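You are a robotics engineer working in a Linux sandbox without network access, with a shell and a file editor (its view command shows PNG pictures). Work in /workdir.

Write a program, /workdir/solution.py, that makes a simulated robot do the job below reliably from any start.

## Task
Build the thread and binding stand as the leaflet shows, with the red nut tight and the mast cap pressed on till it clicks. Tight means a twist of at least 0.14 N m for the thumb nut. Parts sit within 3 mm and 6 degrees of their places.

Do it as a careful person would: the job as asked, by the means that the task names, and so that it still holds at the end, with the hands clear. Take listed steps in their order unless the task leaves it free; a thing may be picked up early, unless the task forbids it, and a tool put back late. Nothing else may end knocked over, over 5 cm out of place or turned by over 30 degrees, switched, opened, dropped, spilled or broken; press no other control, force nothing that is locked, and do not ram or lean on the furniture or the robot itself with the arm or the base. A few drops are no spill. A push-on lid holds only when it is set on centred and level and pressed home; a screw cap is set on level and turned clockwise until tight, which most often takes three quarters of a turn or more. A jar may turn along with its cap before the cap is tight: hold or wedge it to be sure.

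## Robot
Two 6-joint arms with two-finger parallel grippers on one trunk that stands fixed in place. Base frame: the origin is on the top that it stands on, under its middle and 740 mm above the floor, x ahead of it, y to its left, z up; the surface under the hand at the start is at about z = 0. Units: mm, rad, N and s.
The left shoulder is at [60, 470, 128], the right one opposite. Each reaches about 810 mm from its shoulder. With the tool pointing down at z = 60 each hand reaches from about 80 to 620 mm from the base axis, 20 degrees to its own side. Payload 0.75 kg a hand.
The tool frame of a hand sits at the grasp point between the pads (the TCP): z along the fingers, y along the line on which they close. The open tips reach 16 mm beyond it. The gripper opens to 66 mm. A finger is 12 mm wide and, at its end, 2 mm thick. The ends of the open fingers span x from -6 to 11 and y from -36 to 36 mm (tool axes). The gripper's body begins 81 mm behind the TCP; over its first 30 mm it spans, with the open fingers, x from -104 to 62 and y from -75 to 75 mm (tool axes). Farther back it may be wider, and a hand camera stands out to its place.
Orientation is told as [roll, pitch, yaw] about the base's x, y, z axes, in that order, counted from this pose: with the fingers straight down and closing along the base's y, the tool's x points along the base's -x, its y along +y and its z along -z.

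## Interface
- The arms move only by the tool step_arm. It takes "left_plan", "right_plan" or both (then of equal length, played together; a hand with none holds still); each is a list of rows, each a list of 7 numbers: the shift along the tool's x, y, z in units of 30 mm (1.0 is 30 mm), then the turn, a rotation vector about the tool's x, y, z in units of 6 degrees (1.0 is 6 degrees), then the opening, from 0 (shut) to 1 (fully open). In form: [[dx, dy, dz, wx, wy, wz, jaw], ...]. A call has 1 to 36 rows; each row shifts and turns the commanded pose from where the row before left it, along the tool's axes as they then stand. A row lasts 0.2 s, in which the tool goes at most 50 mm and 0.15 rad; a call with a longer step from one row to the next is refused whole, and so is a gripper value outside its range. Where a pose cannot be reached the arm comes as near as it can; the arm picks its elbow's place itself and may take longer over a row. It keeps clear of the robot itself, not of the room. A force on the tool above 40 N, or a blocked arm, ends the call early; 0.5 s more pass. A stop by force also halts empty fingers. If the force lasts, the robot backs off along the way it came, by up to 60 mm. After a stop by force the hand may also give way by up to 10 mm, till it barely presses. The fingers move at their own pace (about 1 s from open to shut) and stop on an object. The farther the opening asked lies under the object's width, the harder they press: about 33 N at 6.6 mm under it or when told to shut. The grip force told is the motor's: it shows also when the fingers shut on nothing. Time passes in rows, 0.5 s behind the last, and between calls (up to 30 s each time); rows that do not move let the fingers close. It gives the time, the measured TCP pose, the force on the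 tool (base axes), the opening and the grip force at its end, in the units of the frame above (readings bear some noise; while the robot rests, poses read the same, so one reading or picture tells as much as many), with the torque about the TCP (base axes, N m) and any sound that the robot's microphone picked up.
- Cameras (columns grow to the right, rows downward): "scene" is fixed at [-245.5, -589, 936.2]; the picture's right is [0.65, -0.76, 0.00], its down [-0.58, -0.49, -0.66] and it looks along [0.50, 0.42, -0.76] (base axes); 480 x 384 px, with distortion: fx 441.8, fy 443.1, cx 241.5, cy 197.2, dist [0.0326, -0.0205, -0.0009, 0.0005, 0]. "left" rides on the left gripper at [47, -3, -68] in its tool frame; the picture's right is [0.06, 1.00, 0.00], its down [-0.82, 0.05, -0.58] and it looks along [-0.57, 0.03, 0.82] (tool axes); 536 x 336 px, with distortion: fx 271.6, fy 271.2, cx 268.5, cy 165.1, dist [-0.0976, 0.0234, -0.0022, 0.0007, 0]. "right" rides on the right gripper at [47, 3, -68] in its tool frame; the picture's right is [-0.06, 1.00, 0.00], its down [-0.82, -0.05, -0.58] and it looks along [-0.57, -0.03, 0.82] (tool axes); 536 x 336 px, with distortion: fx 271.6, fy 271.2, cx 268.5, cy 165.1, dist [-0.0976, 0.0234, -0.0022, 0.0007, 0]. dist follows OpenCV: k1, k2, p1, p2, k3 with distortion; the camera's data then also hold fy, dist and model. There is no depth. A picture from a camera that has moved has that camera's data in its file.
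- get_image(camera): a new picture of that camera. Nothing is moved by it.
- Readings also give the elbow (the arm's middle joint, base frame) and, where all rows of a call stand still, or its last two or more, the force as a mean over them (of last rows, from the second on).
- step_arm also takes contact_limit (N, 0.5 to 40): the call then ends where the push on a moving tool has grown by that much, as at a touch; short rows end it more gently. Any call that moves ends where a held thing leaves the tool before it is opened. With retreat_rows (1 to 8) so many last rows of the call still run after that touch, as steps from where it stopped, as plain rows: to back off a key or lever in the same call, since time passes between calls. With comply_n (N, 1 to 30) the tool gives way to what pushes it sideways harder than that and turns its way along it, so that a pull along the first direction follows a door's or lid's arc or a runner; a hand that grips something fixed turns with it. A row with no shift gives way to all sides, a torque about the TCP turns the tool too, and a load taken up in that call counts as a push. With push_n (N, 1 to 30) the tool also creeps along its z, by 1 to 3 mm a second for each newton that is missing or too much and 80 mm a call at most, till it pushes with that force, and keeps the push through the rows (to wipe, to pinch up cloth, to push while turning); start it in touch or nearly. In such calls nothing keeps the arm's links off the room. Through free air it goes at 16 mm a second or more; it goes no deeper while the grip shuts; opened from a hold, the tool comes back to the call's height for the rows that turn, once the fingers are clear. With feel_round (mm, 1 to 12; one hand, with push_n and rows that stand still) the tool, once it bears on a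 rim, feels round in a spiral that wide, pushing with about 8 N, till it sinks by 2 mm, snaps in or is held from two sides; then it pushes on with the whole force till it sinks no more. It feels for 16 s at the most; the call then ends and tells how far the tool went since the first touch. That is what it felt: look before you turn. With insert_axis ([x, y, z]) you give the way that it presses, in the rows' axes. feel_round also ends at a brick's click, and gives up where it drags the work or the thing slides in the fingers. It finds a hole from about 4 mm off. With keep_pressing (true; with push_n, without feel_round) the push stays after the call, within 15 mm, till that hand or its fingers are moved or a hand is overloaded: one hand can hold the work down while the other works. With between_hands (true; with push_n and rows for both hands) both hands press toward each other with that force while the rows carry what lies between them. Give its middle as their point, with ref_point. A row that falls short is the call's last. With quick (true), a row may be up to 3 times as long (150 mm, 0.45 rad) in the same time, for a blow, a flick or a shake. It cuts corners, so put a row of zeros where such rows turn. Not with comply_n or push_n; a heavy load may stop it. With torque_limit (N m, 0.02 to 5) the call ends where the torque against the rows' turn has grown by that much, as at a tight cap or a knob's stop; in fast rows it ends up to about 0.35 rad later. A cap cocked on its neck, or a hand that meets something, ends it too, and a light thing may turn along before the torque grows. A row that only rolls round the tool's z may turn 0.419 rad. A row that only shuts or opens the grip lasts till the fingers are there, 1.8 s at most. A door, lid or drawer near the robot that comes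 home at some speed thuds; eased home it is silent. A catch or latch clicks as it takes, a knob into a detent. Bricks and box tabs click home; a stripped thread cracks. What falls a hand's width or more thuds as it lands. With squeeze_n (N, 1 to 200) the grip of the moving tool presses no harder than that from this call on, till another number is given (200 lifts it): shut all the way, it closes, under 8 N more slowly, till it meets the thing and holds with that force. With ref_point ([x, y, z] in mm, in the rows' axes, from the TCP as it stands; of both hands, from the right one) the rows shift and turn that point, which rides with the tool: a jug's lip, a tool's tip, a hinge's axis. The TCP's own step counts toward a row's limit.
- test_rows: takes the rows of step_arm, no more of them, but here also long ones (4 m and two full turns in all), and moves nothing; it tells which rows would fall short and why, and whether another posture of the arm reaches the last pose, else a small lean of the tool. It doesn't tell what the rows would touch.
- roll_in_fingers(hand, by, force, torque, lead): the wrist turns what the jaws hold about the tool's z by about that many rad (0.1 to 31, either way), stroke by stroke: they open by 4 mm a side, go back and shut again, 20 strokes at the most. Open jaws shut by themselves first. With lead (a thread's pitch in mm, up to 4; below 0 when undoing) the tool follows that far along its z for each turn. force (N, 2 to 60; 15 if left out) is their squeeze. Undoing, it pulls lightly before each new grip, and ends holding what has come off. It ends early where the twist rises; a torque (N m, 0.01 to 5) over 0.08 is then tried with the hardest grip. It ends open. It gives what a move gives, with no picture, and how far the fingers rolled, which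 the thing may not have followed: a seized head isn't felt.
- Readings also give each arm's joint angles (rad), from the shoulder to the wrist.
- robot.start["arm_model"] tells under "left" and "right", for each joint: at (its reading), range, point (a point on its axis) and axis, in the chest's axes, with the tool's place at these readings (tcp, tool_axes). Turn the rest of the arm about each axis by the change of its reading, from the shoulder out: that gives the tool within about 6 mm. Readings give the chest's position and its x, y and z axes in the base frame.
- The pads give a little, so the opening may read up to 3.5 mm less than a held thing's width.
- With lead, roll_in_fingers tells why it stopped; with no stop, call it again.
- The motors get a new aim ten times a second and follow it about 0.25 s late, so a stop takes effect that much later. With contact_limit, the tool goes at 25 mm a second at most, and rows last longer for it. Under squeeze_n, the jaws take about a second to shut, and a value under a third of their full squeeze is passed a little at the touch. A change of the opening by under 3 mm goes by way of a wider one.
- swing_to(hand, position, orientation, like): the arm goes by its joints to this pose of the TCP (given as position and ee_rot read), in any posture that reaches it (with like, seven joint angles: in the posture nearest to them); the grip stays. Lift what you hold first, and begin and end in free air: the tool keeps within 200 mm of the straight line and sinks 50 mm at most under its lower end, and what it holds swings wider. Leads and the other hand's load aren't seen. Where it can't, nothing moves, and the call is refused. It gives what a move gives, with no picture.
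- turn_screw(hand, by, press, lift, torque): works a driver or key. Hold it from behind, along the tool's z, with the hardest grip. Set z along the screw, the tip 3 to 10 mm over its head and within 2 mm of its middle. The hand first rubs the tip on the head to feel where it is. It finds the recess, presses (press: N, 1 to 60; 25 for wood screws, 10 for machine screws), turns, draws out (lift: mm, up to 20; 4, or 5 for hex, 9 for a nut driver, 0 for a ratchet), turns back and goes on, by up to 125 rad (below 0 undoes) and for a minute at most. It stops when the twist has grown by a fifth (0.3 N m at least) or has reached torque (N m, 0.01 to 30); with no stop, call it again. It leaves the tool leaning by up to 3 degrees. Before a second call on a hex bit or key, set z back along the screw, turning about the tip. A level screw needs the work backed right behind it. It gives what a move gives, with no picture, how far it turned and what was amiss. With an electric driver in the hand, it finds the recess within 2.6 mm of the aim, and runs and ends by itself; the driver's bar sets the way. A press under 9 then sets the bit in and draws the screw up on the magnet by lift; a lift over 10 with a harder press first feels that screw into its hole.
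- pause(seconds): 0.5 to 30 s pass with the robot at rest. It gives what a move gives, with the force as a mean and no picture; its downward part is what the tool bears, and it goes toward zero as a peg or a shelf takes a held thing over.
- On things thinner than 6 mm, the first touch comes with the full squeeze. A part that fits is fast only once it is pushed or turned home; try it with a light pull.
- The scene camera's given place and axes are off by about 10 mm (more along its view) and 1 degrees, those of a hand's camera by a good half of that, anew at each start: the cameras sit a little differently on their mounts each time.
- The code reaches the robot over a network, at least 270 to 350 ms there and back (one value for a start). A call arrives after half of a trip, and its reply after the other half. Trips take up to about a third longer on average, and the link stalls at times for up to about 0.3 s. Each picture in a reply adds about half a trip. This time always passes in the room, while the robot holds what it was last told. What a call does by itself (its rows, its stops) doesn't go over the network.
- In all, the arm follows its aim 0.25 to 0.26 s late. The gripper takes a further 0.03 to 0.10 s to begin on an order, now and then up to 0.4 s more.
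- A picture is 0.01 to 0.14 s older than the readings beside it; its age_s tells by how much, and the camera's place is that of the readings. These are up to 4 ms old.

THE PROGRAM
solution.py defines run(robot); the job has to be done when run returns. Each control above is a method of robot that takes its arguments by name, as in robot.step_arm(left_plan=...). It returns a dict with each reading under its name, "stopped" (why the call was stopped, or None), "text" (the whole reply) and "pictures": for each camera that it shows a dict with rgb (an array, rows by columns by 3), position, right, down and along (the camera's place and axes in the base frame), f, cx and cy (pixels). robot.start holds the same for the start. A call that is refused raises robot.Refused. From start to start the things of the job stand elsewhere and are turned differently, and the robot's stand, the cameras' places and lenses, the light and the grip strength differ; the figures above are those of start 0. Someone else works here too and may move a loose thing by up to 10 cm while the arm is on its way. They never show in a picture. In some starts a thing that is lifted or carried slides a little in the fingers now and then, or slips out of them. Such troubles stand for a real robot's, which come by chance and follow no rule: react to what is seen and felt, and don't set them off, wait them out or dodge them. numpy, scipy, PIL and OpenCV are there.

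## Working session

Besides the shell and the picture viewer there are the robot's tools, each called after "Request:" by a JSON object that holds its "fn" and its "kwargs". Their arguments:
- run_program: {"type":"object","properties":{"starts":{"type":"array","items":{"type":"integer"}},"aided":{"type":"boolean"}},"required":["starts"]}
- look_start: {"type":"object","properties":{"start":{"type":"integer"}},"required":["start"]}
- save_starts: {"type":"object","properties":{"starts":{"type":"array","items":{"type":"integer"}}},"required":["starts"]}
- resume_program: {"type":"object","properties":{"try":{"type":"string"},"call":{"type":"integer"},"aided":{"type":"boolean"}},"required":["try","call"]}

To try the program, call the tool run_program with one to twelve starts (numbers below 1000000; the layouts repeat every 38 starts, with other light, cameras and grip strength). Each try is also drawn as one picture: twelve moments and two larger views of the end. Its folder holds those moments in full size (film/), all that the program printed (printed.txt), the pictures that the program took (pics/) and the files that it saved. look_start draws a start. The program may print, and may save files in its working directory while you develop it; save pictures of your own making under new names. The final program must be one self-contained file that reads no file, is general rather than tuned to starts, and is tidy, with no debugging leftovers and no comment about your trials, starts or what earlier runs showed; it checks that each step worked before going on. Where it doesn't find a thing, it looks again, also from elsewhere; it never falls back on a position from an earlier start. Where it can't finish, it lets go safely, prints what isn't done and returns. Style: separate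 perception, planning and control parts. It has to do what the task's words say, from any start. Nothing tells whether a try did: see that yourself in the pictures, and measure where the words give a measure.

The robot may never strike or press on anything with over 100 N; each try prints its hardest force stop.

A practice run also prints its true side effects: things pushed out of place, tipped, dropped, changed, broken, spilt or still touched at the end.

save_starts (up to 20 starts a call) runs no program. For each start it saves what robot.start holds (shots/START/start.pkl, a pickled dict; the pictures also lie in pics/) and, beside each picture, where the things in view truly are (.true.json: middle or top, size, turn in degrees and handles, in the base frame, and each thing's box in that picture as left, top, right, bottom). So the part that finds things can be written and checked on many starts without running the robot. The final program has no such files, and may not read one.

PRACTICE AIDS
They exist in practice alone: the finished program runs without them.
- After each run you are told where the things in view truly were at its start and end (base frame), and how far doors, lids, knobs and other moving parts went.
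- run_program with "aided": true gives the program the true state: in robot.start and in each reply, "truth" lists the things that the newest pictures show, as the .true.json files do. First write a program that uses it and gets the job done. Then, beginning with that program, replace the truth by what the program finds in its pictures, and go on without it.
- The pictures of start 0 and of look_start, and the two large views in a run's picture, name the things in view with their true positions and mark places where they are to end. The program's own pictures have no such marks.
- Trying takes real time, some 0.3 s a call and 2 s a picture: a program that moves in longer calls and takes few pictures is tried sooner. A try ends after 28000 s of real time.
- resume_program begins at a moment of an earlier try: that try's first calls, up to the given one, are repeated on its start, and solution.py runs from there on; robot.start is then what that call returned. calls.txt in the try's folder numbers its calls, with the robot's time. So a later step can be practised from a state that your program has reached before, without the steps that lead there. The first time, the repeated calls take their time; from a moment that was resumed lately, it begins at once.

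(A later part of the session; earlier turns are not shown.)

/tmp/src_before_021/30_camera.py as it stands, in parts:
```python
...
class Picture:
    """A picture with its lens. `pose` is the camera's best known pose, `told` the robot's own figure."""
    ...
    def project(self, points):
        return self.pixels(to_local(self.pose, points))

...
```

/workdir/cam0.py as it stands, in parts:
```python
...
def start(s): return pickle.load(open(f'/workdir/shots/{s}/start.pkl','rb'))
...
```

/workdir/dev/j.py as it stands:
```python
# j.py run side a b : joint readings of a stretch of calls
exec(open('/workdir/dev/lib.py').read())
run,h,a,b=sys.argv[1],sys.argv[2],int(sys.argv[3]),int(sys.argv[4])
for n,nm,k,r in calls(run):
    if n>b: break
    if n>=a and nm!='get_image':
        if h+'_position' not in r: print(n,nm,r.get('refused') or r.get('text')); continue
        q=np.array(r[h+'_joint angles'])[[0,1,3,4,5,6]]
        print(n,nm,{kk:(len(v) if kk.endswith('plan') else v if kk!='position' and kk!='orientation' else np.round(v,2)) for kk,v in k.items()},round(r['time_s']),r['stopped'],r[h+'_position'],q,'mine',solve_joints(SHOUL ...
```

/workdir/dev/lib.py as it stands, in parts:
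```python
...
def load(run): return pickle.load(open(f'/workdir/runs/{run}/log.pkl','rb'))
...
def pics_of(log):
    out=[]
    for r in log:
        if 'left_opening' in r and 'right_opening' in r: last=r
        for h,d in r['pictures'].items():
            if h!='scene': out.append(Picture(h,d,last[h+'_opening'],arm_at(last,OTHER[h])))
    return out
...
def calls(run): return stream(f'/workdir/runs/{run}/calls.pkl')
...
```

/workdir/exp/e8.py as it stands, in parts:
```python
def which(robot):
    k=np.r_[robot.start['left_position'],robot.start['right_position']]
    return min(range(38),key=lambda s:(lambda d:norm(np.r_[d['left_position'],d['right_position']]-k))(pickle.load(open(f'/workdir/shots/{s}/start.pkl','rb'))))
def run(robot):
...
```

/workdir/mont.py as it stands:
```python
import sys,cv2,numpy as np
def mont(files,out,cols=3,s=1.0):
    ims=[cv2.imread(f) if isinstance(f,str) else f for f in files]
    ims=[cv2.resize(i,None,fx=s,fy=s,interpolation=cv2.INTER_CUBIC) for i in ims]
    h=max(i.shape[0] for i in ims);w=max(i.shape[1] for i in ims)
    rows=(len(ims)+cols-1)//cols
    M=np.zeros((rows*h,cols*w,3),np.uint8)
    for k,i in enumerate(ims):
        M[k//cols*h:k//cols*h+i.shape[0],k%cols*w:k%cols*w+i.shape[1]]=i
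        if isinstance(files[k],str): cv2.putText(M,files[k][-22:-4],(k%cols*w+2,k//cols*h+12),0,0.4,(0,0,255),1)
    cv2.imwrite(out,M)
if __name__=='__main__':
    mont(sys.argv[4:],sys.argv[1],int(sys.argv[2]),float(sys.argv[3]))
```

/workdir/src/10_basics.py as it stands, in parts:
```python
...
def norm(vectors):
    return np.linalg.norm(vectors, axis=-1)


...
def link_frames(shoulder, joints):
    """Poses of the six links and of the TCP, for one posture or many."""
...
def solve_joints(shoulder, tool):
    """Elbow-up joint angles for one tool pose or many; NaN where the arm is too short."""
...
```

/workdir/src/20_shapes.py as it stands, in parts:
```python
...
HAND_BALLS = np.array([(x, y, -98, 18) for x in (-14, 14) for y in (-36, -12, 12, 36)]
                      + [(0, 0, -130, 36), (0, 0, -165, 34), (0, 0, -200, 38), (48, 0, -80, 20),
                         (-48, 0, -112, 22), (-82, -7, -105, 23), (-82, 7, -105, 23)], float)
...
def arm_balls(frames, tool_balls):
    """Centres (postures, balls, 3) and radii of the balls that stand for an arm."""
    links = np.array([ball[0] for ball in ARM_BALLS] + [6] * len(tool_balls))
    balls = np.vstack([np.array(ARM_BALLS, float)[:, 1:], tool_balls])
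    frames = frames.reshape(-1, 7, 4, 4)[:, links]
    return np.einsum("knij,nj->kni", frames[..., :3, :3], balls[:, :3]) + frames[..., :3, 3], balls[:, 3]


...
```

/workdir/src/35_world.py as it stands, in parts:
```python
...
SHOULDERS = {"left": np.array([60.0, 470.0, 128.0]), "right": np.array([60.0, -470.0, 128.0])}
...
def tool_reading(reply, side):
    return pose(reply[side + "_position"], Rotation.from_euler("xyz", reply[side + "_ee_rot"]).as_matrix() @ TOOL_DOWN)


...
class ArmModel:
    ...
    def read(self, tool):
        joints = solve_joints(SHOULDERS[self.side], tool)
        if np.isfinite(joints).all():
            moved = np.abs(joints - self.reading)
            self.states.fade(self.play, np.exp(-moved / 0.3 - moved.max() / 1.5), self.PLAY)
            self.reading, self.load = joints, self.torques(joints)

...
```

```bash
cd /workdir && for s in 1 2 3 7 11 19 21 29 34; do echo "== $s"; sed -n '/===== 15/,/===== 16/p' runs/021_start$s/trace.txt | grep ' roll \| placed\| down\|SETB\|TEXT' | grep -v 'TEXT the twist' | cut -c1-160; grep ' press \|placed cap' runs/021_start$s/trace.txt | tail -3 | cut -c1-140; done
```

```text
== 1
637 down nut [ 0.4   0.59 93.34] [-0.79 -0.5 ] 10.1
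640 roll 6.161 None 92.009
641 roll 4.311 None 91.151
642 roll 3.491 None 90.457
643 roll 4.224 None 89.616
652 placed nut True False [ 0.46  0.07 89.68] [ 0.19 -0.69]
652 SETBACK the nut is not home
668 roll 6.039 None 88.364
669 roll 7.33 None 86.906
670 roll 3.176 None 86.274
671 roll 4.468 None 85.385
676 placed nut True False [ 0.17  0.11 87.39] [ 0.35 -0.14]
676 SETBACK the nut is not home
692 roll 7.208 the twist at the wrist rose to the torque asked for 85.332
697 placed nut True True [ 0.17  0.09 85.97] [ 0.73 -0.22]
800 press 9 False [3.8, 7.9, 10.4] [  1.98   0.91 254.21]
801 press 12 True [4.3, 8.1, 15.0] [  2.53   0.91 253.39]
805 placed cap True True [  0.02   0.08 253.  ] [0.23 0.19]
== 2
609 down nut [-0.29 -0.24 92.71] [-0.27 -0.28] 11.8
612 roll 8.919 None 90.927
613 roll 12.566 None 88.427
614 roll 4.276 None 87.577
615 roll 0.733 None 87.431
624 placed nut True False [-0.12 -0.2  88.09] [ 1.39 -1.49]
624 SETBACK the nut is not home
640 roll 3.7 None 86.857
641 roll 6.667 the twist at the wrist rose to the torque asked for 85.53
646 placed nut True True [ 0.22 -0.04 85.79] [ 0.94 -0.86]
763 press 9 False [2.7, -3.2, 10.5] [  0.21  -0.46 253.78]
764 press 12 True [2.2, -3.8, 13.4] [  0.17  -0.16 253.19]
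768 placed cap True True [ -0.22  -0.11 253.41] [ 0.   -0.08]
== 3
612 down nut [ 0.21 -0.94 93.06] [0.03 0.09] 5.4
615 roll 5.777 None 91.909
616 roll 4.049 None 91.104
617 roll 5.952 None 89.919
618   TEXT the grip shut on nothing 
618 roll 1.658 the grip shut on nothing 89.59
627 placed nut True False [ 0.39  0.14 89.64] [ 0.24 -0.16]
627 SETBACK the nut is not home
643 roll 8.901 None 87.611
644 roll 11.816 the twist at the wrist rose to the torque asked for 85.26
649 placed nut True True [ 0.21  0.04 85.84] [ 0.73 -0.79]
755 press 15 False [-4.2, -4.6, 4.0] [  1.13   0.1  254.49]
756 press 18 True [-4.7, -6.2, 5.1] [  2.2   -0.35 253.74]
760 placed cap True True [ -0.08  -0.   253.39] [0.02 0.08]
== 7
627 down nut [ 0.25 -0.27 96.95] [-0.31 -0.22] 8.1
634 down nut [-0.01  0.17 96.5 ] [-0.13 -0.06] 12.3
639 down nut [-0.4  -0.06 96.31] [0.13 0.03] 10.5
644 down nut [ 0.62  0.49 96.11] [-0.07 -0.05] 10.3
652 down nut [-0.52 -0.08 99.35] [ 0.02 -0.05] 8.1
658 down nut [ 0.03 -0.32 99.22] [-0.13  0.06] 8.2
665 down nut [ 0.08  0.96 93.81] [-0.16  0.  ] 8.4
668 roll 8.727 None 91.966
669 roll 3.351 None 91.299
670 roll 3.508 None 90.601
671 roll 9.442 None 88.723
680 placed nut True False [ 0.52  0.19 87.98] [ 1.13 -1.61]
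680 SETBACK the nut is not home
696 roll 6.981 None 84.97
697 roll 7.034 None 84.8
698   TEXT the grip shut on nothing 
698 roll 0.0 the grip shut on nothing 84.8
703 placed nut True False [ 0.31  0.17 85.16] [-0.13  0.73]
703 SETBACK the nut is not home
719 roll 0.0 the twist at the wrist rose to the torque asked for 84.8
724 placed nut True True [ 0.37  0.13 85.25] [ 0.54 -0.32]
879 press 15 False [2.3, -2.7, 12.1] [ -2.17  -4.19 254.62]
880 press 18 True [-0.1, -0.7, 10.8] [ -2.13  -4.05 254.11]
884 placed cap True True [  0.03  -0.01 253.6 ] [-0.03 -0.06]
== 11
661 down nut [ 0.32  0.65 93.61] [-0.44 -0.19] 8.0
664 roll 11.868 None 91.247
665 roll 9.425 None 89.372
666 roll 6.283 None 88.122
667 roll 9.425 None 86.247
672 placed nut True False [ 0.01 -0.11 86.3 ] [ 0.73 -0.53]
672 SETBACK the nut is not home
688 roll 0.89 the twist at the wrist rose to the torque asked for 85.469
693 placed nut True True [ 0.02 -0.1  86.12] [ 0.76 -0.56]
810 press 9 False [1.7, 2.7, 8.3] [  0.15  -0.81 253.77]
811 press 12 True [1.4, 2.5, 13.4] [ -0.08  -1.   253.58]
815 placed cap True True [ -0.13   0.09 253.44] [0.03 0.04]
== 19
611 down nut [ 0.06 -0.49 92.67] [-1.42 -1.18] 10.4
614 roll 6.824 None 91.292
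615 roll 15.708 None 88.167
616 roll 14.818 the twist at the wrist rose to the torque asked for 85.219
621 placed nut True True [ 0.02  0.01 85.24] [-0.42  0.47]
718 press 9 False [3.9, -6.2, 12.9] [  0.74   0.73 253.51]
719 press 12 True [-0.5, -0.2, 10.1] [  0.73   1.64 252.93]
723 placed cap True True [ -0.16  -0.04 253.29] [ 0.06 -0.11]
== 21
619 down nut [-0.93 -0.9  92.13] [-1.66 -1.5 ] 11.0
622 roll 5.079 None 91.12
623 roll 10.647 None 89.002
624 roll 12.566 None 86.502
625 roll 4.067 None 85.693
630 placed nut True False [ 0.1  -0.08 86.48] [ 0.54 -0.88]
630 SETBACK the nut is not home
646 roll 5.603 the twist at the wrist rose to the torque asked for 85.315
651 placed nut True True [ 0.02 -0.19 85.69] [ 0.82 -0.72]
751 press 18 False [0.4, 3.4, 11.5] [  3.88   3.18 253.8 ]
752 press 21 True [-1.1, 0.7, 10.6] [  4.36   4.17 253.25]
756 placed cap True True [ -0.03   0.06 253.22] [0.09 0.06]
== 29
637 down nut [ 0.02  0.55 93.09] [-0.21 -0.28] 11.6
640 roll 12.043 None 90.691
641 roll 9.425 None 88.816
642 roll 6.301 None 87.563
643 roll 6.301 None 86.309
648 placed nut True False [-0.02 -0.06 86.51] [ 0.41 -0.31]
648 SETBACK the nut is not home
664 roll 4.014 the twist at the wrist rose to the torque asked for 85.717
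669 placed nut True True [ 0.04 -0.17 85.86] [ 0.66 -1.01]
774 press 18 False [-5.9, -6.9, 3.1] [  2.31   2.91 253.88]
775 press 21 True [-4.4, -7.0, 4.4] [  2.69   3.3  253.2 ]
779 placed cap True True [ -0.12  -0.01 253.1 ] [-0.02 -0.02]
== 34
654 down nut [-0.09 -0.67 97.52] [0.17 0.2 ] 8.1
658 down nut [ 0.34  0.19 97.45] [ 0.2  -0.05] 11.6
662 down nut [-0.85  0.83 97.53] [ 0.12 -0.04] 10.1
666 down nut [ 0.6  -0.36 97.56] [-0.2   0.26] 8.5
677 down nut [ 0.54 -0.43 92.94] [-1.33 -1.32] 13.0
680 roll 12.217 None 90.403
681 roll 8.378 None 88.736
682   TEXT the grip shut on nothing 
682 roll 3.159 the grip shut on nothing 88.108
691 placed nut True False [ 0.21 -0.13 88.25] [ 1.08 -1.09]
691 SETBACK the nut is not home
707 roll 11.868 None 85.57
708 roll 2.967 the twist at the wrist rose to the torque asked for 84.98
713 placed nut True True [ 0.05 -0.06 85.72] [-0.05 -0.65]
825 press 12 False [1.6, 4.3, 12.3] [ -1.49  -0.83 253.99]
826 press 15 True [-0.4, 1.1, 11.8] [ -0.87  -1.34 253.5 ]
830 placed cap True True [ -0.05   0.04 253.31] [0.04 0.1 ]
```

```bash
cd /workdir && python - <<'E'
exec(open('/workdir/dev/lib.py').read())
for s in (1,2,3,19,11):
    print('==',s); last=None
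    for n,nm,k,r in calls(f'021_start{s}'):
        if nm=='roll_in_fingers':
            h=k['hand']
            if lastnm!=nm: print('   before',last[h+'_position'],last[h+'_ee_rot'],last[h+'_joint angles'],last[h+'_ft_force'])
            print(n,round(r['time_s']-last['time_s']),str(r['stopped'])[:14],r.get('fingers rolled'),r.get('strokes'),r[h+'_position'],r[h+'_ee_rot'],r[h+'_ft_force'],r[h+'_ft_torque'],r[h+'_opening'],r[h+'_joint angles'][-3:],r.get('heard'))
        if 'left_position' in r: last=r; lastnm=nm
# post distance in blocked postures
for run,h,ns in (('021_start0','left',(505,509,516)),('021_start28','left',(530,543,545)),('021_start11','left',(523,)),('021_start34','right',(191,))):
    for n,nm,k,r in calls(run):
        if n in ns:
            F=link_frames(SHOULDERS[h],solve_joints(SHOULDERS[h],tool_reading(r,h)))
            c,rad=arm_balls(F,HAND_BALLS); c=c[0]; d=norm(c[:,:2])-rad; i=np.argsort(d)[:3]
            print(run,n,[(int(j),c[j].round(),round(d[j])) for j in i])
        if n>max(ns): break
E
for s in 0 1 2 3 7 11 19 21 28 29 34; do echo $s $(stat -c %y runs/021_start$s/ck_0.pkl | cut -c12-19) $(stat -c %y runs/021_start$s/ck_10.pkl | cut -c12-19) $(stat -c %y runs/021_start$s/ck_15.pkl 2>/dev/null| cut -c12-19) $(stat -c %y runs/021_start$s/ck_16.pkl 2>/dev/null | cut -c12-19) $(stat -c %y runs/021_start$s/trace.txt | cut -c12-19); done
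```

```text
== 1
   before [340.6, -118.6, 114.5] [0.015, 0.016, 0.813] [0.89, 0.361, 0.0, 1.457, 0.017, 1.339, 0.072] [-0.5, 1.4, 9.1]
640 63 None 6.161 5 [340.5, -118.0, 110.7] [-0.024, -0.008, -1.785] [4.7, 6.6, 0.3] [-0.1, 0.15, -0.01] 66.0 [0.019, 1.332, 2.669] None
641 76 None 4.311 3 [340.4, -123.7, 105.1] [-0.024, -0.007, -1.752] [3.7, 5.0, 1.8] [-0.09, 0.01, 0.04] 66.0 [0.019, 1.307, 2.628] None
642 75 None 3.491 3 [340.7, -117.6, 99.4] [-0.028, -0.009, -1.726] [-5.4, -6.3, -1.0] [-0.05, 0.11, -0.02] 66.0 [0.021, 1.304, 2.609] None
643 76 None 4.224 3 [340.5, -125.4, 92.3] [-0.019, -0.014, -1.712] [3.5, 6.3, 1.2] [-0.1, 0.17, 0.0] 66.0 [0.01, 1.272, 2.592] None
   before [340.2, -118.9, 109.6] [0.012, -0.011, 0.815] [0.892, 0.347, 0.0, 1.496, 0.012, 1.288, 0.073] [-0.8, -0.9, 5.7]
668 61 None 6.039 4 [340.8, -118.4, 98.2] [-0.023, 0.021, -1.768] [3.6, 4.5, 1.9] [-0.1, 0.16, 0.02] 65.8 [0.033, 1.258, 2.641] None
669 86 None 7.33 5 [343.2, -115.2, 80.3] [-0.03, 0.024, -1.812] [-5.9, -7.2, -1.5] [0.2, -0.04, -0.06] 65.9 [0.04, 1.213, 2.677] None
670 68 None 3.176 4 [341.1, -118.8, 79.3] [-0.042, 0.042, -1.712] [-0.2, 0.0, 1.1] [0.06, 0.0, 0.0] 66.0 [0.063, 1.196, 2.559] None
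671 76 None 4.468 4 [340.0, -120.8, 79.5] [-0.054, 0.037, -1.703] [1.9, 1.9, 0.7] [-0.09, 0.0, 0.02] 66.0 [0.072, 1.21, 2.541] None
   before [340.0, -119.0, 108.2] [0.017, -0.01, 0.815] [0.89, 0.347, 0.0, 1.501, 0.017, 1.283, 0.07] [1.1, 1.8, 5.3]
692 105 the twist at t 7.208 8 [340.3, -118.9, 109.7] [-0.042, 0.014, -1.082] [-0.3, -0.7, -0.2] [0.09, -0.12, 0.04] 66.1 [0.031, 1.347, 1.957] None
== 2
   before [288.0, -66.7, 111.4] [-0.009, 0.003, 1.03] [1.059, 0.403, 0.0, 1.401, -0.009, 1.342, 0.031] [0.4, 2.1, 8.9]
612 62 None 8.919 7 [288.9, -65.4, 112.3] [-0.007, -0.016, -1.545] [-0.8, -1.4, -1.1] [0.14, -0.13, 0.01] 66.0 [-0.002, 1.363, 2.601] None
613 62 None 12.566 5 [289.2, -64.6, 111.9] [-0.005, -0.014, -1.667] [1.9, 3.0, 1.2] [-0.17, 0.14, -0.03] 66.0 [0.0, 1.363, 2.721] None
614 68 None 4.276 4 [293.4, -64.5, 104.9] [-0.026, -0.014, -1.641] [-1.8, -2.4, 1.1] [-0.25, 0.04, 0.02] 66.0 [0.017, 1.358, 2.677] None
615 70 None 0.733 3 [290.7, -64.4, 98.2] [-0.044, -0.005, -1.59] [0.8, 1.3, 2.7] [-0.21, 0.01, 0.03] 65.7 [0.037, 1.34, 2.62] None
   before [287.9, -67.7, 107.9] [0.014, -0.031, 1.038] [1.049, 0.379, 0.0, 1.452, 0.014, 1.281, 0.007] [-0.2, -1.5, 5.3]
640 74 None 3.7 5 [289.5, -64.7, 90.4] [-0.01, 0.017, -1.541] [0.4, 1.8, 1.9] [-0.14, 0.19, 0.03] 66.0 [0.019, 1.265, 2.583] None
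641 76 the twist at t 6.667 7 [288.8, -66.0, 88.9] [0.003, 0.011, -0.916] [-1.2, -3.5, -1.0] [0.19, -0.22, 0.01] 63.7 [0.01, 1.262, 1.965] None
== 3
   before [341.5, -268.5, 112.0] [-0.054, -0.016, 0.578] [0.654, 0.024, 0.0, 1.941, -0.059, 1.166, 0.098] [0.6, 0.6, 5.8]
615 61 None 5.777 4 [344.8, -270.2, 107.4] [0.042, -0.005, -2.407] [-0.8, 0.1, 1.4] [0.04, -0.03, -0.02] 66.1 [-0.047, 1.166, 3.061] None
616 74 None 4.049 4 [345.9, -270.4, 101.4] [0.028, -0.009, -2.417] [-1.5, -1.4, 1.1] [0.07, -0.06, -0.03] 66.1 [-0.031, 1.154, 3.054] None
617 74 None 5.952 4 [345.3, -270.7, 95.2] [0.021, -0.018, -2.43] [-0.7, -0.9, 1.4] [0.09, 0.0, 0.0] 66.1 [-0.024, 1.141, 3.061] None
618 61 the grip shut  1.658 2 [344.2, -268.0, 86.9] [0.01, -0.035, -2.278] [0.6, 1.6, 3.3] [-0.28, -0.16, -0.01] 30.1 [-0.019, 1.136, 2.913] None
   before [341.4, -268.4, 108.7] [-0.046, -0.037, 0.564] [0.649, 0.016, 0.0, 1.963, -0.054, 1.133, 0.108] [-0.3, 0.4, 7.1]
643 60 None 8.901 4 [341.6, -270.9, 109.2] [0.045, 0.006, -2.021] [3.3, 3.2, 0.9] [-0.04, 0.23, 0.01] 66.1 [-0.04, 1.138, 2.674] None
644 99 the twist at t 11.816 6 [341.7, -270.9, 96.8] [0.014, -0.029, -1.499] [-0.1, -0.1, 0.4] [-0.03, 0.13, -0.05] 66.1 [-0.035, 1.133, 2.147] None
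== 19
   before [337.6, -165.3, 113.3] [-0.01, -0.014, 0.798] [0.838, 0.225, 0.0, 1.665, -0.012, 1.239, 0.044] [0.1, -0.5, 8.3]
614 60 None 6.824 7 [338.4, -164.7, 113.7] [0.0, 0.002, -1.786] [-2.3, -2.6, -1.3] [0.15, -0.08, -0.01] 65.9 [0.0, 1.255, 2.616] None
615 66 None 15.708 6 [338.6, -164.6, 112.7] [0.002, 0.002, -1.752] [-0.7, 0.2, -0.4] [0.09, -0.03, 0.0] 48.4 [0.0, 1.251, 2.583] None
616 74 the twist at t 14.818 7 [339.1, -165.3, 111.3] [0.003, 0.002, -0.627] [0.1, -1.5, -0.8] [0.09, 0.02, -0.04] 47.2 [0.003, 1.246, 1.452] None
== 11
   before [286.4, -166.4, 115.2] [0.079, 0.016, 0.751] [0.888, 0.131, 0.0, 1.792, 0.086, 1.227, 0.108] [0.5, -0.3, 7.5]
664 68 None 11.868 5 [285.2, -169.7, 122.8] [-0.082, 0.022, -1.746] [2.6, 2.6, 1.7] [-0.02, 0.13, 0.02] 65.8 [0.087, 1.262, 2.599] None
665 61 None 9.425 4 [285.0, -171.3, 118.5] [-0.091, 0.035, -1.723] [3.0, 3.8, 1.0] [0.04, 0.05, 0.0] 65.8 [0.101, 1.243, 2.562] None
666 72 None 6.283 4 [285.3, -162.8, 105.1] [-0.084, 0.04, -1.709] [-3.3, -5.2, -1.5] [0.18, -0.11, 0.01] 65.8 [0.099, 1.199, 2.56] None
667 71 None 9.425 4 [284.0, -169.8, 106.2] [-0.095, 0.052, -1.698] [3.2, 3.3, -0.1] [-0.05, -0.09, 0.05] 65.3 [0.117, 1.192, 2.524] None
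   before [286.1, -166.8, 109.8] [0.071, 0.0, 0.745] [0.892, 0.126, 0.0, 1.819, 0.077, 1.19, 0.119] [0.5, -0.1, 5.3]
688 15 the twist at t 0.89 2 [286.0, -166.6, 109.8] [0.073, -0.009, 0.871] [-0.4, 0.1, 0.6] [0.11, 0.01, -0.02] 48.4 [0.079, 1.19, -0.009] None
021_start0 505 [(9, array([  3.,  12., 294.]), -29), (10, array([ -3., -37., 295.]), -4), (8, array([  9.,  62., 292.]), 20)]
021_start0 509 [(9, array([ -2.,  13., 303.]), -29), (10, array([ -8., -36., 307.]), -5), (8, array([  5.,  63., 299.]), 21)]
021_start0 516 [(9, array([ -2.,  14., 305.]), -28), (10, array([ -9., -35., 310.]), -5), (8, array([  4.,  63., 301.]), 21)]
021_start28 530 [(9, array([ 18.,  18., 290.]), -17), (10, array([ 13., -32., 288.]), -7), (8, array([ 22.,  68., 292.]), 29)]
021_start28 543 [(9, array([ -6.,  22., 308.]), -19), (10, array([-13., -27., 310.]), -12), (8, array([  1.,  72., 306.]), 30)]
021_start28 545 [(9, array([-28.,  27., 329.]), -3), (10, array([-38., -21., 337.]), 2), (8, array([-19.,  76., 321.]), 36)]
021_start11 523 [(10, array([  4., -19., 312.]), -23), (9, array([  9.,  31., 313.]), -10), (21, array([ -2., -68., 312.]), 30)]
021_start34 191 [(19, array([ 12.,  22., 279.]), -11), (20, array([-10.,  22., 307.]), -10), (10, array([-23., -27., 338.]), -7)]
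0 21:00:52 21:45:32 21:47:50
1 21:19:24 21:53:42 22:13:23 23:08:02 23:20:17
2 21:19:08 21:39:55 21:51:44 22:24:59 22:36:12
3 21:18:44 21:39:22 21:51:24 22:18:16 22:27:01
7 21:18:23 21:39:18 21:53:41 22:35:14 22:52:14
11 21:19:45 21:42:44 21:55:34 22:18:44 22:29:15
19 21:19:30 21:39:45 21:51:42 22:07:30 22:16:38
21 21:19:00 21:39:29 21:52:23 22:22:04 22:33:15
28 21:00:18 21:40:11 21:48:26
29 21:00:58 21:39:15 21:50:14 22:14:56 22:24:07
34 21:19:40 21:57:35 22:15:26 22:47:58 23:02:17
```

View /workdir/runs/021_start0/film.png

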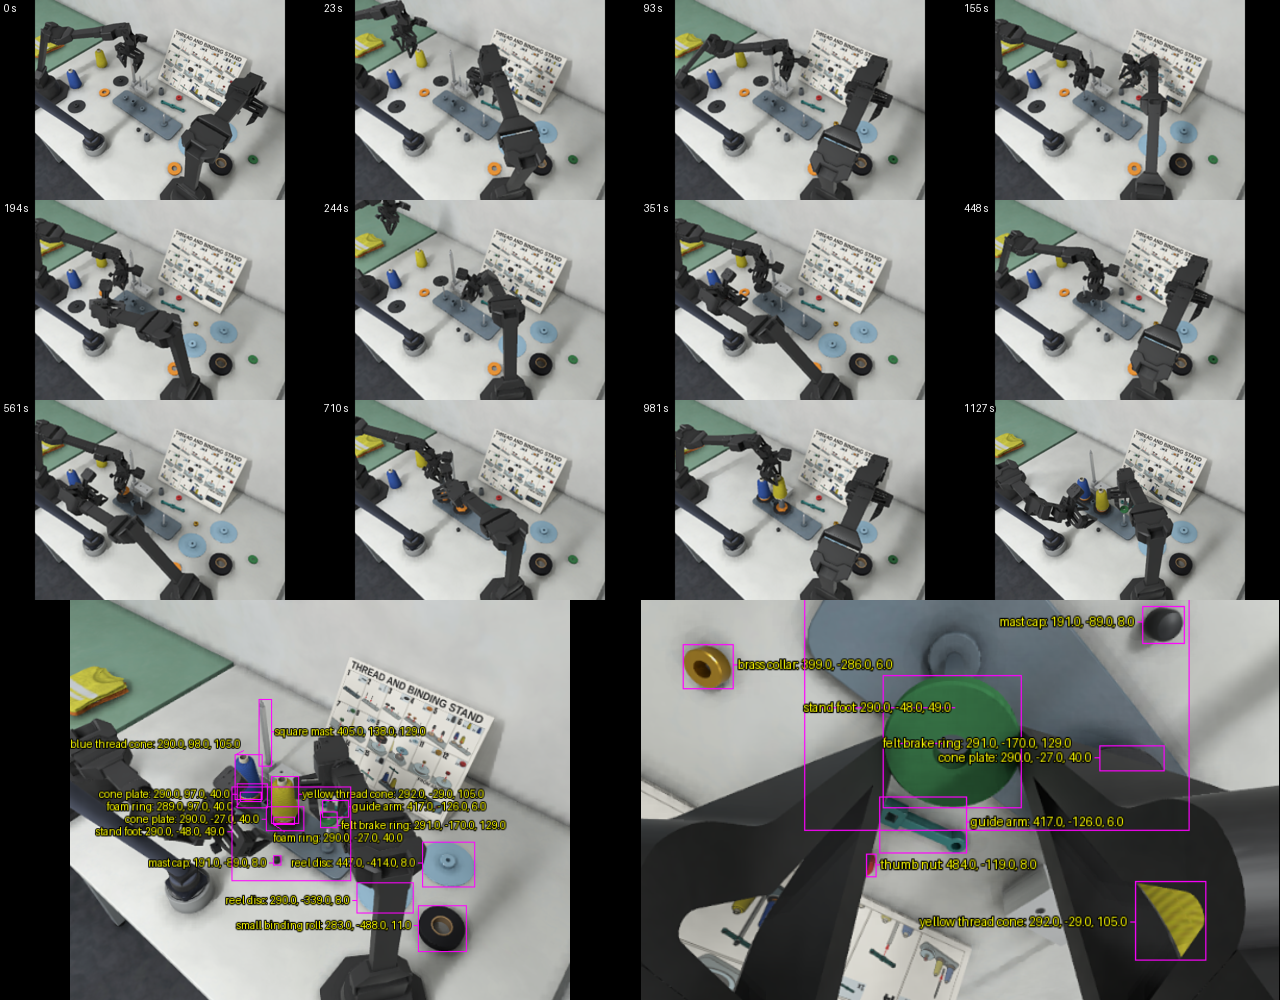

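```bash
cd /workdir && python - <<'E'
exec(open('/workdir/dev/lib.py').read())
ims=[]
for s in (0,13,28,34):
    d=pickle.load(open(f'shots/{s}/start.pkl','rb'))['pictures']['scene']; p=Picture('scene',d)
    im=cv2.resize(np.array(d['rgb'])[...,::-1],None,fx=2,fy=2,interpolation=cv2.INTER_CUBIC)
    for x,c in ((0,(0,0,255)),(-60,(0,255,0)),(-120,(255,0,0))):
        for z in range(0,701,100):
            u=p.project(np.array([[x,0,z]],float))[0]*2; cv2.circle(im,tuple(u.astype(int)),3,c,-1); cv2.putText(im,str(z//100),tuple(u.astype(int)+4),0,.4,c,1)
    ims.append(im[200:,:640]); print(d['position'])
cv2.imwrite('v/a.png',np.vstack([np.hstack(ims[:2]),np.hstack(ims[2:])]))
E
```

```text
[-245.5 -589.   936.2]
[  78.7 -106.2 1181.8]
[-311.8  564.1 1189.9]
[-456.1  488.4  722.1]
```

View /workdir/v/a.png

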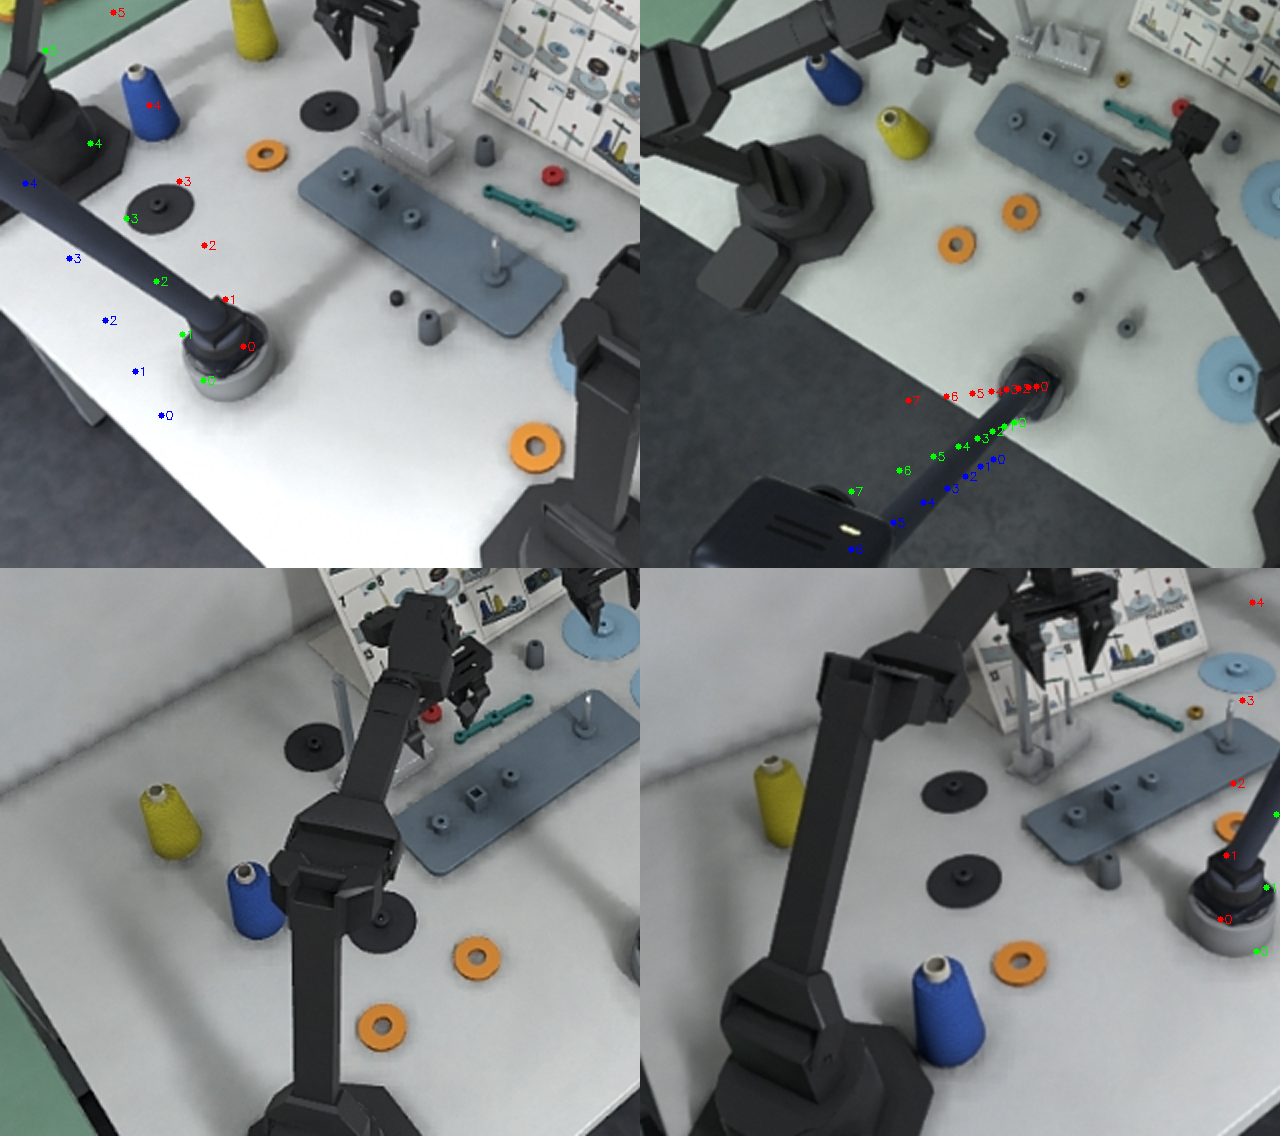

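```bash
cd /workdir && (python dev/j.py 021_start0 left 176 183; python dev/j.py 021_start3 right 477 482; python dev/j.py 021_start28 left 383 389;  python dev/j.py 021_start11 left 149 156) | sed 's/mine \[[^]]*\]//' | cut -c1-260; for x in 0:183 3:482 28:389 11:155; do s=${x%:*}; n=${x#*:}; echo; awk -v n=$n '$1>=n-16 && $1<=n+22' runs/021_start$s/trace.txt | grep -v '   move' | cut -c1-170; done
```

```text
177 step_arm {'left_plan': 6} 395 None [99.0, 270.5, 23.5] [ 1.4  -0.34  2.69 -0.03  0.63  0.07]  [-0.7, -0.7, 4.9] 37.5 
178 step_arm {'left_plan': 1} 396 None [99.1, 271.5, 22.2] [ 1.4  -0.34  2.69 -0.03  0.63  0.07]  [0.1, 1.2, 1.4] 20.4 
179 step_arm {'left_plan': 5} 398 None [99.0, 271.6, 46.9] [ 1.39 -0.42  2.64 -0.02  0.76  0.06]  [-0.7, -0.8, -6.5] 20.3 
181 step_arm {'left_plan': 18} 405 stopped in row 12 (left hand): the held thing left the tool; the commanded pose is now the measured one [178.4, 101.6, 154.5] [ 1.27  0.02  1.8  -0.02  1.17  0.05]  [1.4, -7.0, 0.8] 0.0 thud
182 swing_to {'hand': 'left', 'position': array([179.1 ,  99.33, 162.27]), 'orientation': array([ 0.01, -0.18, -1.23])} 406 None [177.9, 102.5, 153.3] [ 1.27  0.02  1.81 -0.02  1.17  0.05]  [0.0, 1.4, -1.9] 0.0 
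183 step_arm {'left_plan': 4} 408 None [178.0, 102.3, 153.6] [ 1.27  0.02  1.8  -0.02  1.17  0.05]  [-0.4, 2.1, -2.0] 0.0 
477 step_arm {'right_plan': 1} 957 None [303.2, -690.0, 26.9] [-0.8   0.12  2.15  0.14  0.86 -0.16]  [2.6, -2.5, 8.0] 29.5 
478 step_arm {'right_plan': 5} 959 None [303.7, -689.9, 52.2] [-0.8   0.07  2.12  0.13  0.94 -0.15]  [0.4, -0.9, -6.1] 30.6 
480 step_arm {'right_plan': 18} 964 stopped in row 1 (right hand): the held thing left the tool; the commanded pose is now the measured one [305.1, -690.8, 54.4] [-0.8   0.06  2.12  0.13  0.95 -0.15]  [3.1, -2.7, 1.2] 0.1 
481 swing_to {'hand': 'right', 'position': array([ 308.48, -692.83,   60.82]), 'orientation': array([ 0.11, -0.05, -0.73])} 965 None [305.1, -690.8, 54.4] [-0.8   0.06  2.12  0.13  0.95 -0.15]  [-1.5, 1.1, -1.0] 0.1 
482 step_arm {'right_plan': 4} 966 None [305.3, -690.9, 54.5] [-0.8   0.06  2.12  0.13  0.95 -0.15]  [-1.0, 1.4, -1.0] 0.1 
383 step_arm {'left_plan': 6} 839 None [561.8, 382.3, 101.0] [ 0.17  0.37  1.53  0.02  0.93 -0.14]  [1.3, 0.0, 3.7] 65.5 
384 step_arm {'left_plan': 1} 841 None [562.1, 381.5, 99.0] [ 0.17  0.37  1.54  0.02  0.92 -0.14]  [-0.6, 0.5, 3.5] 50.3 
385 step_arm {'left_plan': 5} 843 None [562.3, 381.3, 121.6] [ 0.17  0.35  1.49  0.01  0.99 -0.14]  [0.9, -0.2, -7.5] 50.3 
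387 step_arm {'left_plan': 27} 848 stopped in row 11 (left hand): the held thing left the tool; the commanded pose is now the measured one [410.9, 221.6, 233.2] [ 0.62  0.08  1.47 -0.01  1.36 -0.07]  [-0.8, 1.8, 1.7] 0.0 
388 swing_to {'hand': 'left', 'position': array([410.86, 221.42, 242.34]), 'orientation': array([ 0.03, -0.26, -0.69])} 850 None [411.6, 221.3, 232.7] [ 0.62  0.08  1.47 -0.01  1.35 -0.07]  [2.6, -2.2, 2.0] 0.0 
389 step_arm {'left_plan': 4} 851 None [411.6, 221.4, 232.8] [ 0.62  0.08  1.47 -0.01  1.35 -0.07]  [3.3, -2.5, 0.2] 0.0 
149 step_arm {'left_plan': 14} 325 None [88.1, 193.8, 81.9] [ 1.41 -0.25  2.37  0.12  0.84 -0.14]  [0.8, -0.8, 4.0] 37.9 
151 step_arm {'left_plan': 5} 328 None [90.0, 187.8, 46.5] [ 1.41 -0.15  2.41  0.12  0.69 -0.13]  [0.4, -1.3, 3.5] 37.9 
153 step_arm {'left_plan': 6} 331 None [91.0, 184.5, 25.1] [ 1.42 -0.08  2.43  0.11  0.6  -0.13]  [0.8, -1.2, 3.7] 37.9 
154 step_arm {'left_plan': 1} 333 None [90.8, 184.9, 24.1] [ 1.42 -0.07  2.43  0.11  0.6  -0.13]  [0.0, 1.6, 5.4] 20.7 
155 step_arm {'left_plan': 5} 335 None [89.3, 185.8, 47.5] [ 1.42 -0.14  2.4   0.11  0.71 -0.12]  [0.9, 0.3, -6.8] 0.0 
156 step_arm {'left_plan': 5} 337 None [86.9, 261.5, 135.2] [ 1.31 -0.67  2.5   0.17  1.02 -0.26]  [1.0, -5.6, 2.1] 66.1 

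167    look right 12 failed [] []
167 placed plate True True [-0.03 -0.41 32.59] [-0.27  0.15]
167 CHECKPOINT 3 cpu 184.616
167 ===== 3 plate
167 carry left -2.211 [101.01 270.82  -0.  ] 22.327 9.948 False
174    look left 6 failed [] []
176    look left 2 failed ['base'] []
180    look left 3 failed [] [] plate [ 5.93  0.09 24.66] [-9.62  0.06]
181   TEXT stopped in row 12 (left hand): the held thing left the tool; the commanded pose is now the measured one 
182 SETBACK the left hand was stopped in row 12 (left hand): the held thing left the tool; the commanded pose is now the measured one
183 SETBACK in recovery the plate is not in the fingers
185    look left 11 failed [] ['new plate']
187    look left 10 failed [] []
187 carry left -1.972 [173.8  102.56   0.  ] 22.327 9.948 False
192    look left 9 failed [] []
194    look left 4 failed ['plate'] []
198    look left 6 failed [] [] plate [ 5.    0.02 21.17] [-9.8   0.22]
200    look left 8 failed [] [] plate [ 5.    0.04 21.12] [-9.82  0.13]
203    look right 13 failed [] [] plate [ 4.94  0.02 21.14] [-9.99  0.02]
203 lined [0.21 0.59 9.54] [-0.03 -0.3 ]
205    look right 12 failed [] [] plate [ 5.    0.02 21.13] [-9.93 -0.03]
205 lined [-0.04  0.99  7.96] [ 0.08 -0.52]

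466    look left 9 failed [] [] disc [ 1.71  0.12 21.72] [-0.04 -0.68]
466 down disc [ 0.54 -0.19 31.06] [-0.41  0.13] 14.5
469    look left 10 failed [] []
469 placed disc True True [ 0.09  0.04 31.33] [ 0.1  -0.23]
469 CHECKPOINT 12 cpu 285.639
469 ===== 12 roll
469 carry right -3.221 [ 325.35 -663.96   -0.  ] 27.849 7.959 False
473    look right 1 failed [] []
475    look right 1 failed [] []
479    look right 0 failed ['roll'] [] roll [ 4.41 31.58 32.  ] [0.   8.25]
480   TEXT stopped in row 1 (right hand): the held thing left the tool; the commanded pose is now the measured one 
481 SETBACK the right hand was stopped in row 1 (right hand): the held thing left the tool; the commanded pose is now the measured one
482 SETBACK in recovery the roll is not in the fingers
484    look right 2 failed [] ['new roll']
486    look right 2 failed [] []
486 carry right -3.207 [ 328.59 -668.86    0.  ] 27.849 7.959 False
488    look right 1 failed [] []
490    look right 1 failed [] []
494    look right 1 failed [] [] roll [  3.19 -31.13  31.04] [ 0.42 -8.04]
496    look right 5 failed [] [] roll [  3.22 -31.07  30.79] [ 0.49 -7.95]
499    look left 10 failed [] [] roll [  3.26 -31.05  30.87] [ 0.26 -8.05]
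499 lined [-0.12 -0.79 10.98] [0.29 0.12]
501    look left 10 failed [] [] roll [  3.28 -31.05  30.83] [ 0.18 -8.03]
501 lined [-0.18 -0.95 10.64] [0.4  0.19]

373    look right 13 failed [] [] blue cone [  6.34   0.27 100.28] [-0.78  0.04]
373 down blue cone [ 0.93  1.1  45.26] [ 0.19 -0.24] 10.6
376    look right 13 failed [] []
376 placed blue cone True True [ 0.02  0.65 45.2 ] [0.26 0.4 ]
376 CHECKPOINT 9 cpu 238.908
376 ===== 9 yellow cone
376 carry left -1.675 [566.81 390.01   0.  ] 102.643 19.897 False
380    look left 1 failed [] []
382    look left 1 failed [] []
386    look left 1 failed [] [] yellow cone [34.98  0.35 94.64] [-20.66  -0.13]
387   TEXT stopped in row 11 (left hand): the held thing left the tool; the commanded pose is now the measured one 
388 SETBACK the left hand was stopped in row 11 (left hand): the held thing left the tool; the commanded pose is now the measured one
389 SETBACK in recovery the yellow cone is not in the fingers
391    look left 6 failed [] []
393    look left 8 failed ['foam'] []
395    look left 3 failed [] ['new yellow cone']
397    look left 9 failed ['base'] []
397 carry left -1.694 [482.52 269.82   0.  ] 102.643 19.897 False
399    look left 5 failed [] []
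401    look left 3 failed [] []
405    look left 3 failed [] [] yellow cone [33.71 -0.02 94.25] [-20.96   0.22]
407    look left 7 failed [] [] yellow cone [33.98 -0.12 94.17] [-21.04   0.3 ]
410    look right 12 failed [] [] yellow cone [31.59 -1.83 93.8 ] [-18.94   1.43]
410 lined [-0.47 -1.88 14.61] [0.06 2.21]

140    look right 11 failed [] [] plate [ 3.53  0.05 18.5 ] [-0.48  0.11]
140 down plate [ 0.56 -0.46 33.64] [0.26 0.03] 12.2
143    look right 13 failed [] []
143 placed plate True True [ 0.06 -0.05 33.33] [-0.3   0.06]
143 CHECKPOINT 3 cpu 182.694
143 ===== 3 plate
143 carry left -2.051 [ 87.65 183.28   0.  ] 22.327 9.948 False
150    look left 6 failed [] []
152    look left 5 failed [] []
155 SETBACK the plate is not in the fingers
157    look left 6 failed [] ['new plate']
159    look left 8 failed [] []
159 carry left -2.053 [ 89.81 184.39  -0.  ] 22.327 9.948 False
164    look left 6 failed [] []
166    look left 3 failed [] []
170    look left 3 failed [] [] plate [ 4.68  0.04 20.89] [-9.86  0.09]
172    look left 6 failed [] [] plate [ 4.76  0.03 20.9 ] [-9.81  0.04]
175    look right 12 failed [] [] plate [ 4.76  0.04 20.8 ] [-9.78  0.15]
175 lined [-0.44 -0.46 14.71] [0.01 0.14]
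177    look right 14 failed [] [] plate [ 4.72  0.02 20.9 ] [-9.83  0.27]
177 lined [-1.24 -0.51 16.24] [0.12 0.34]
```

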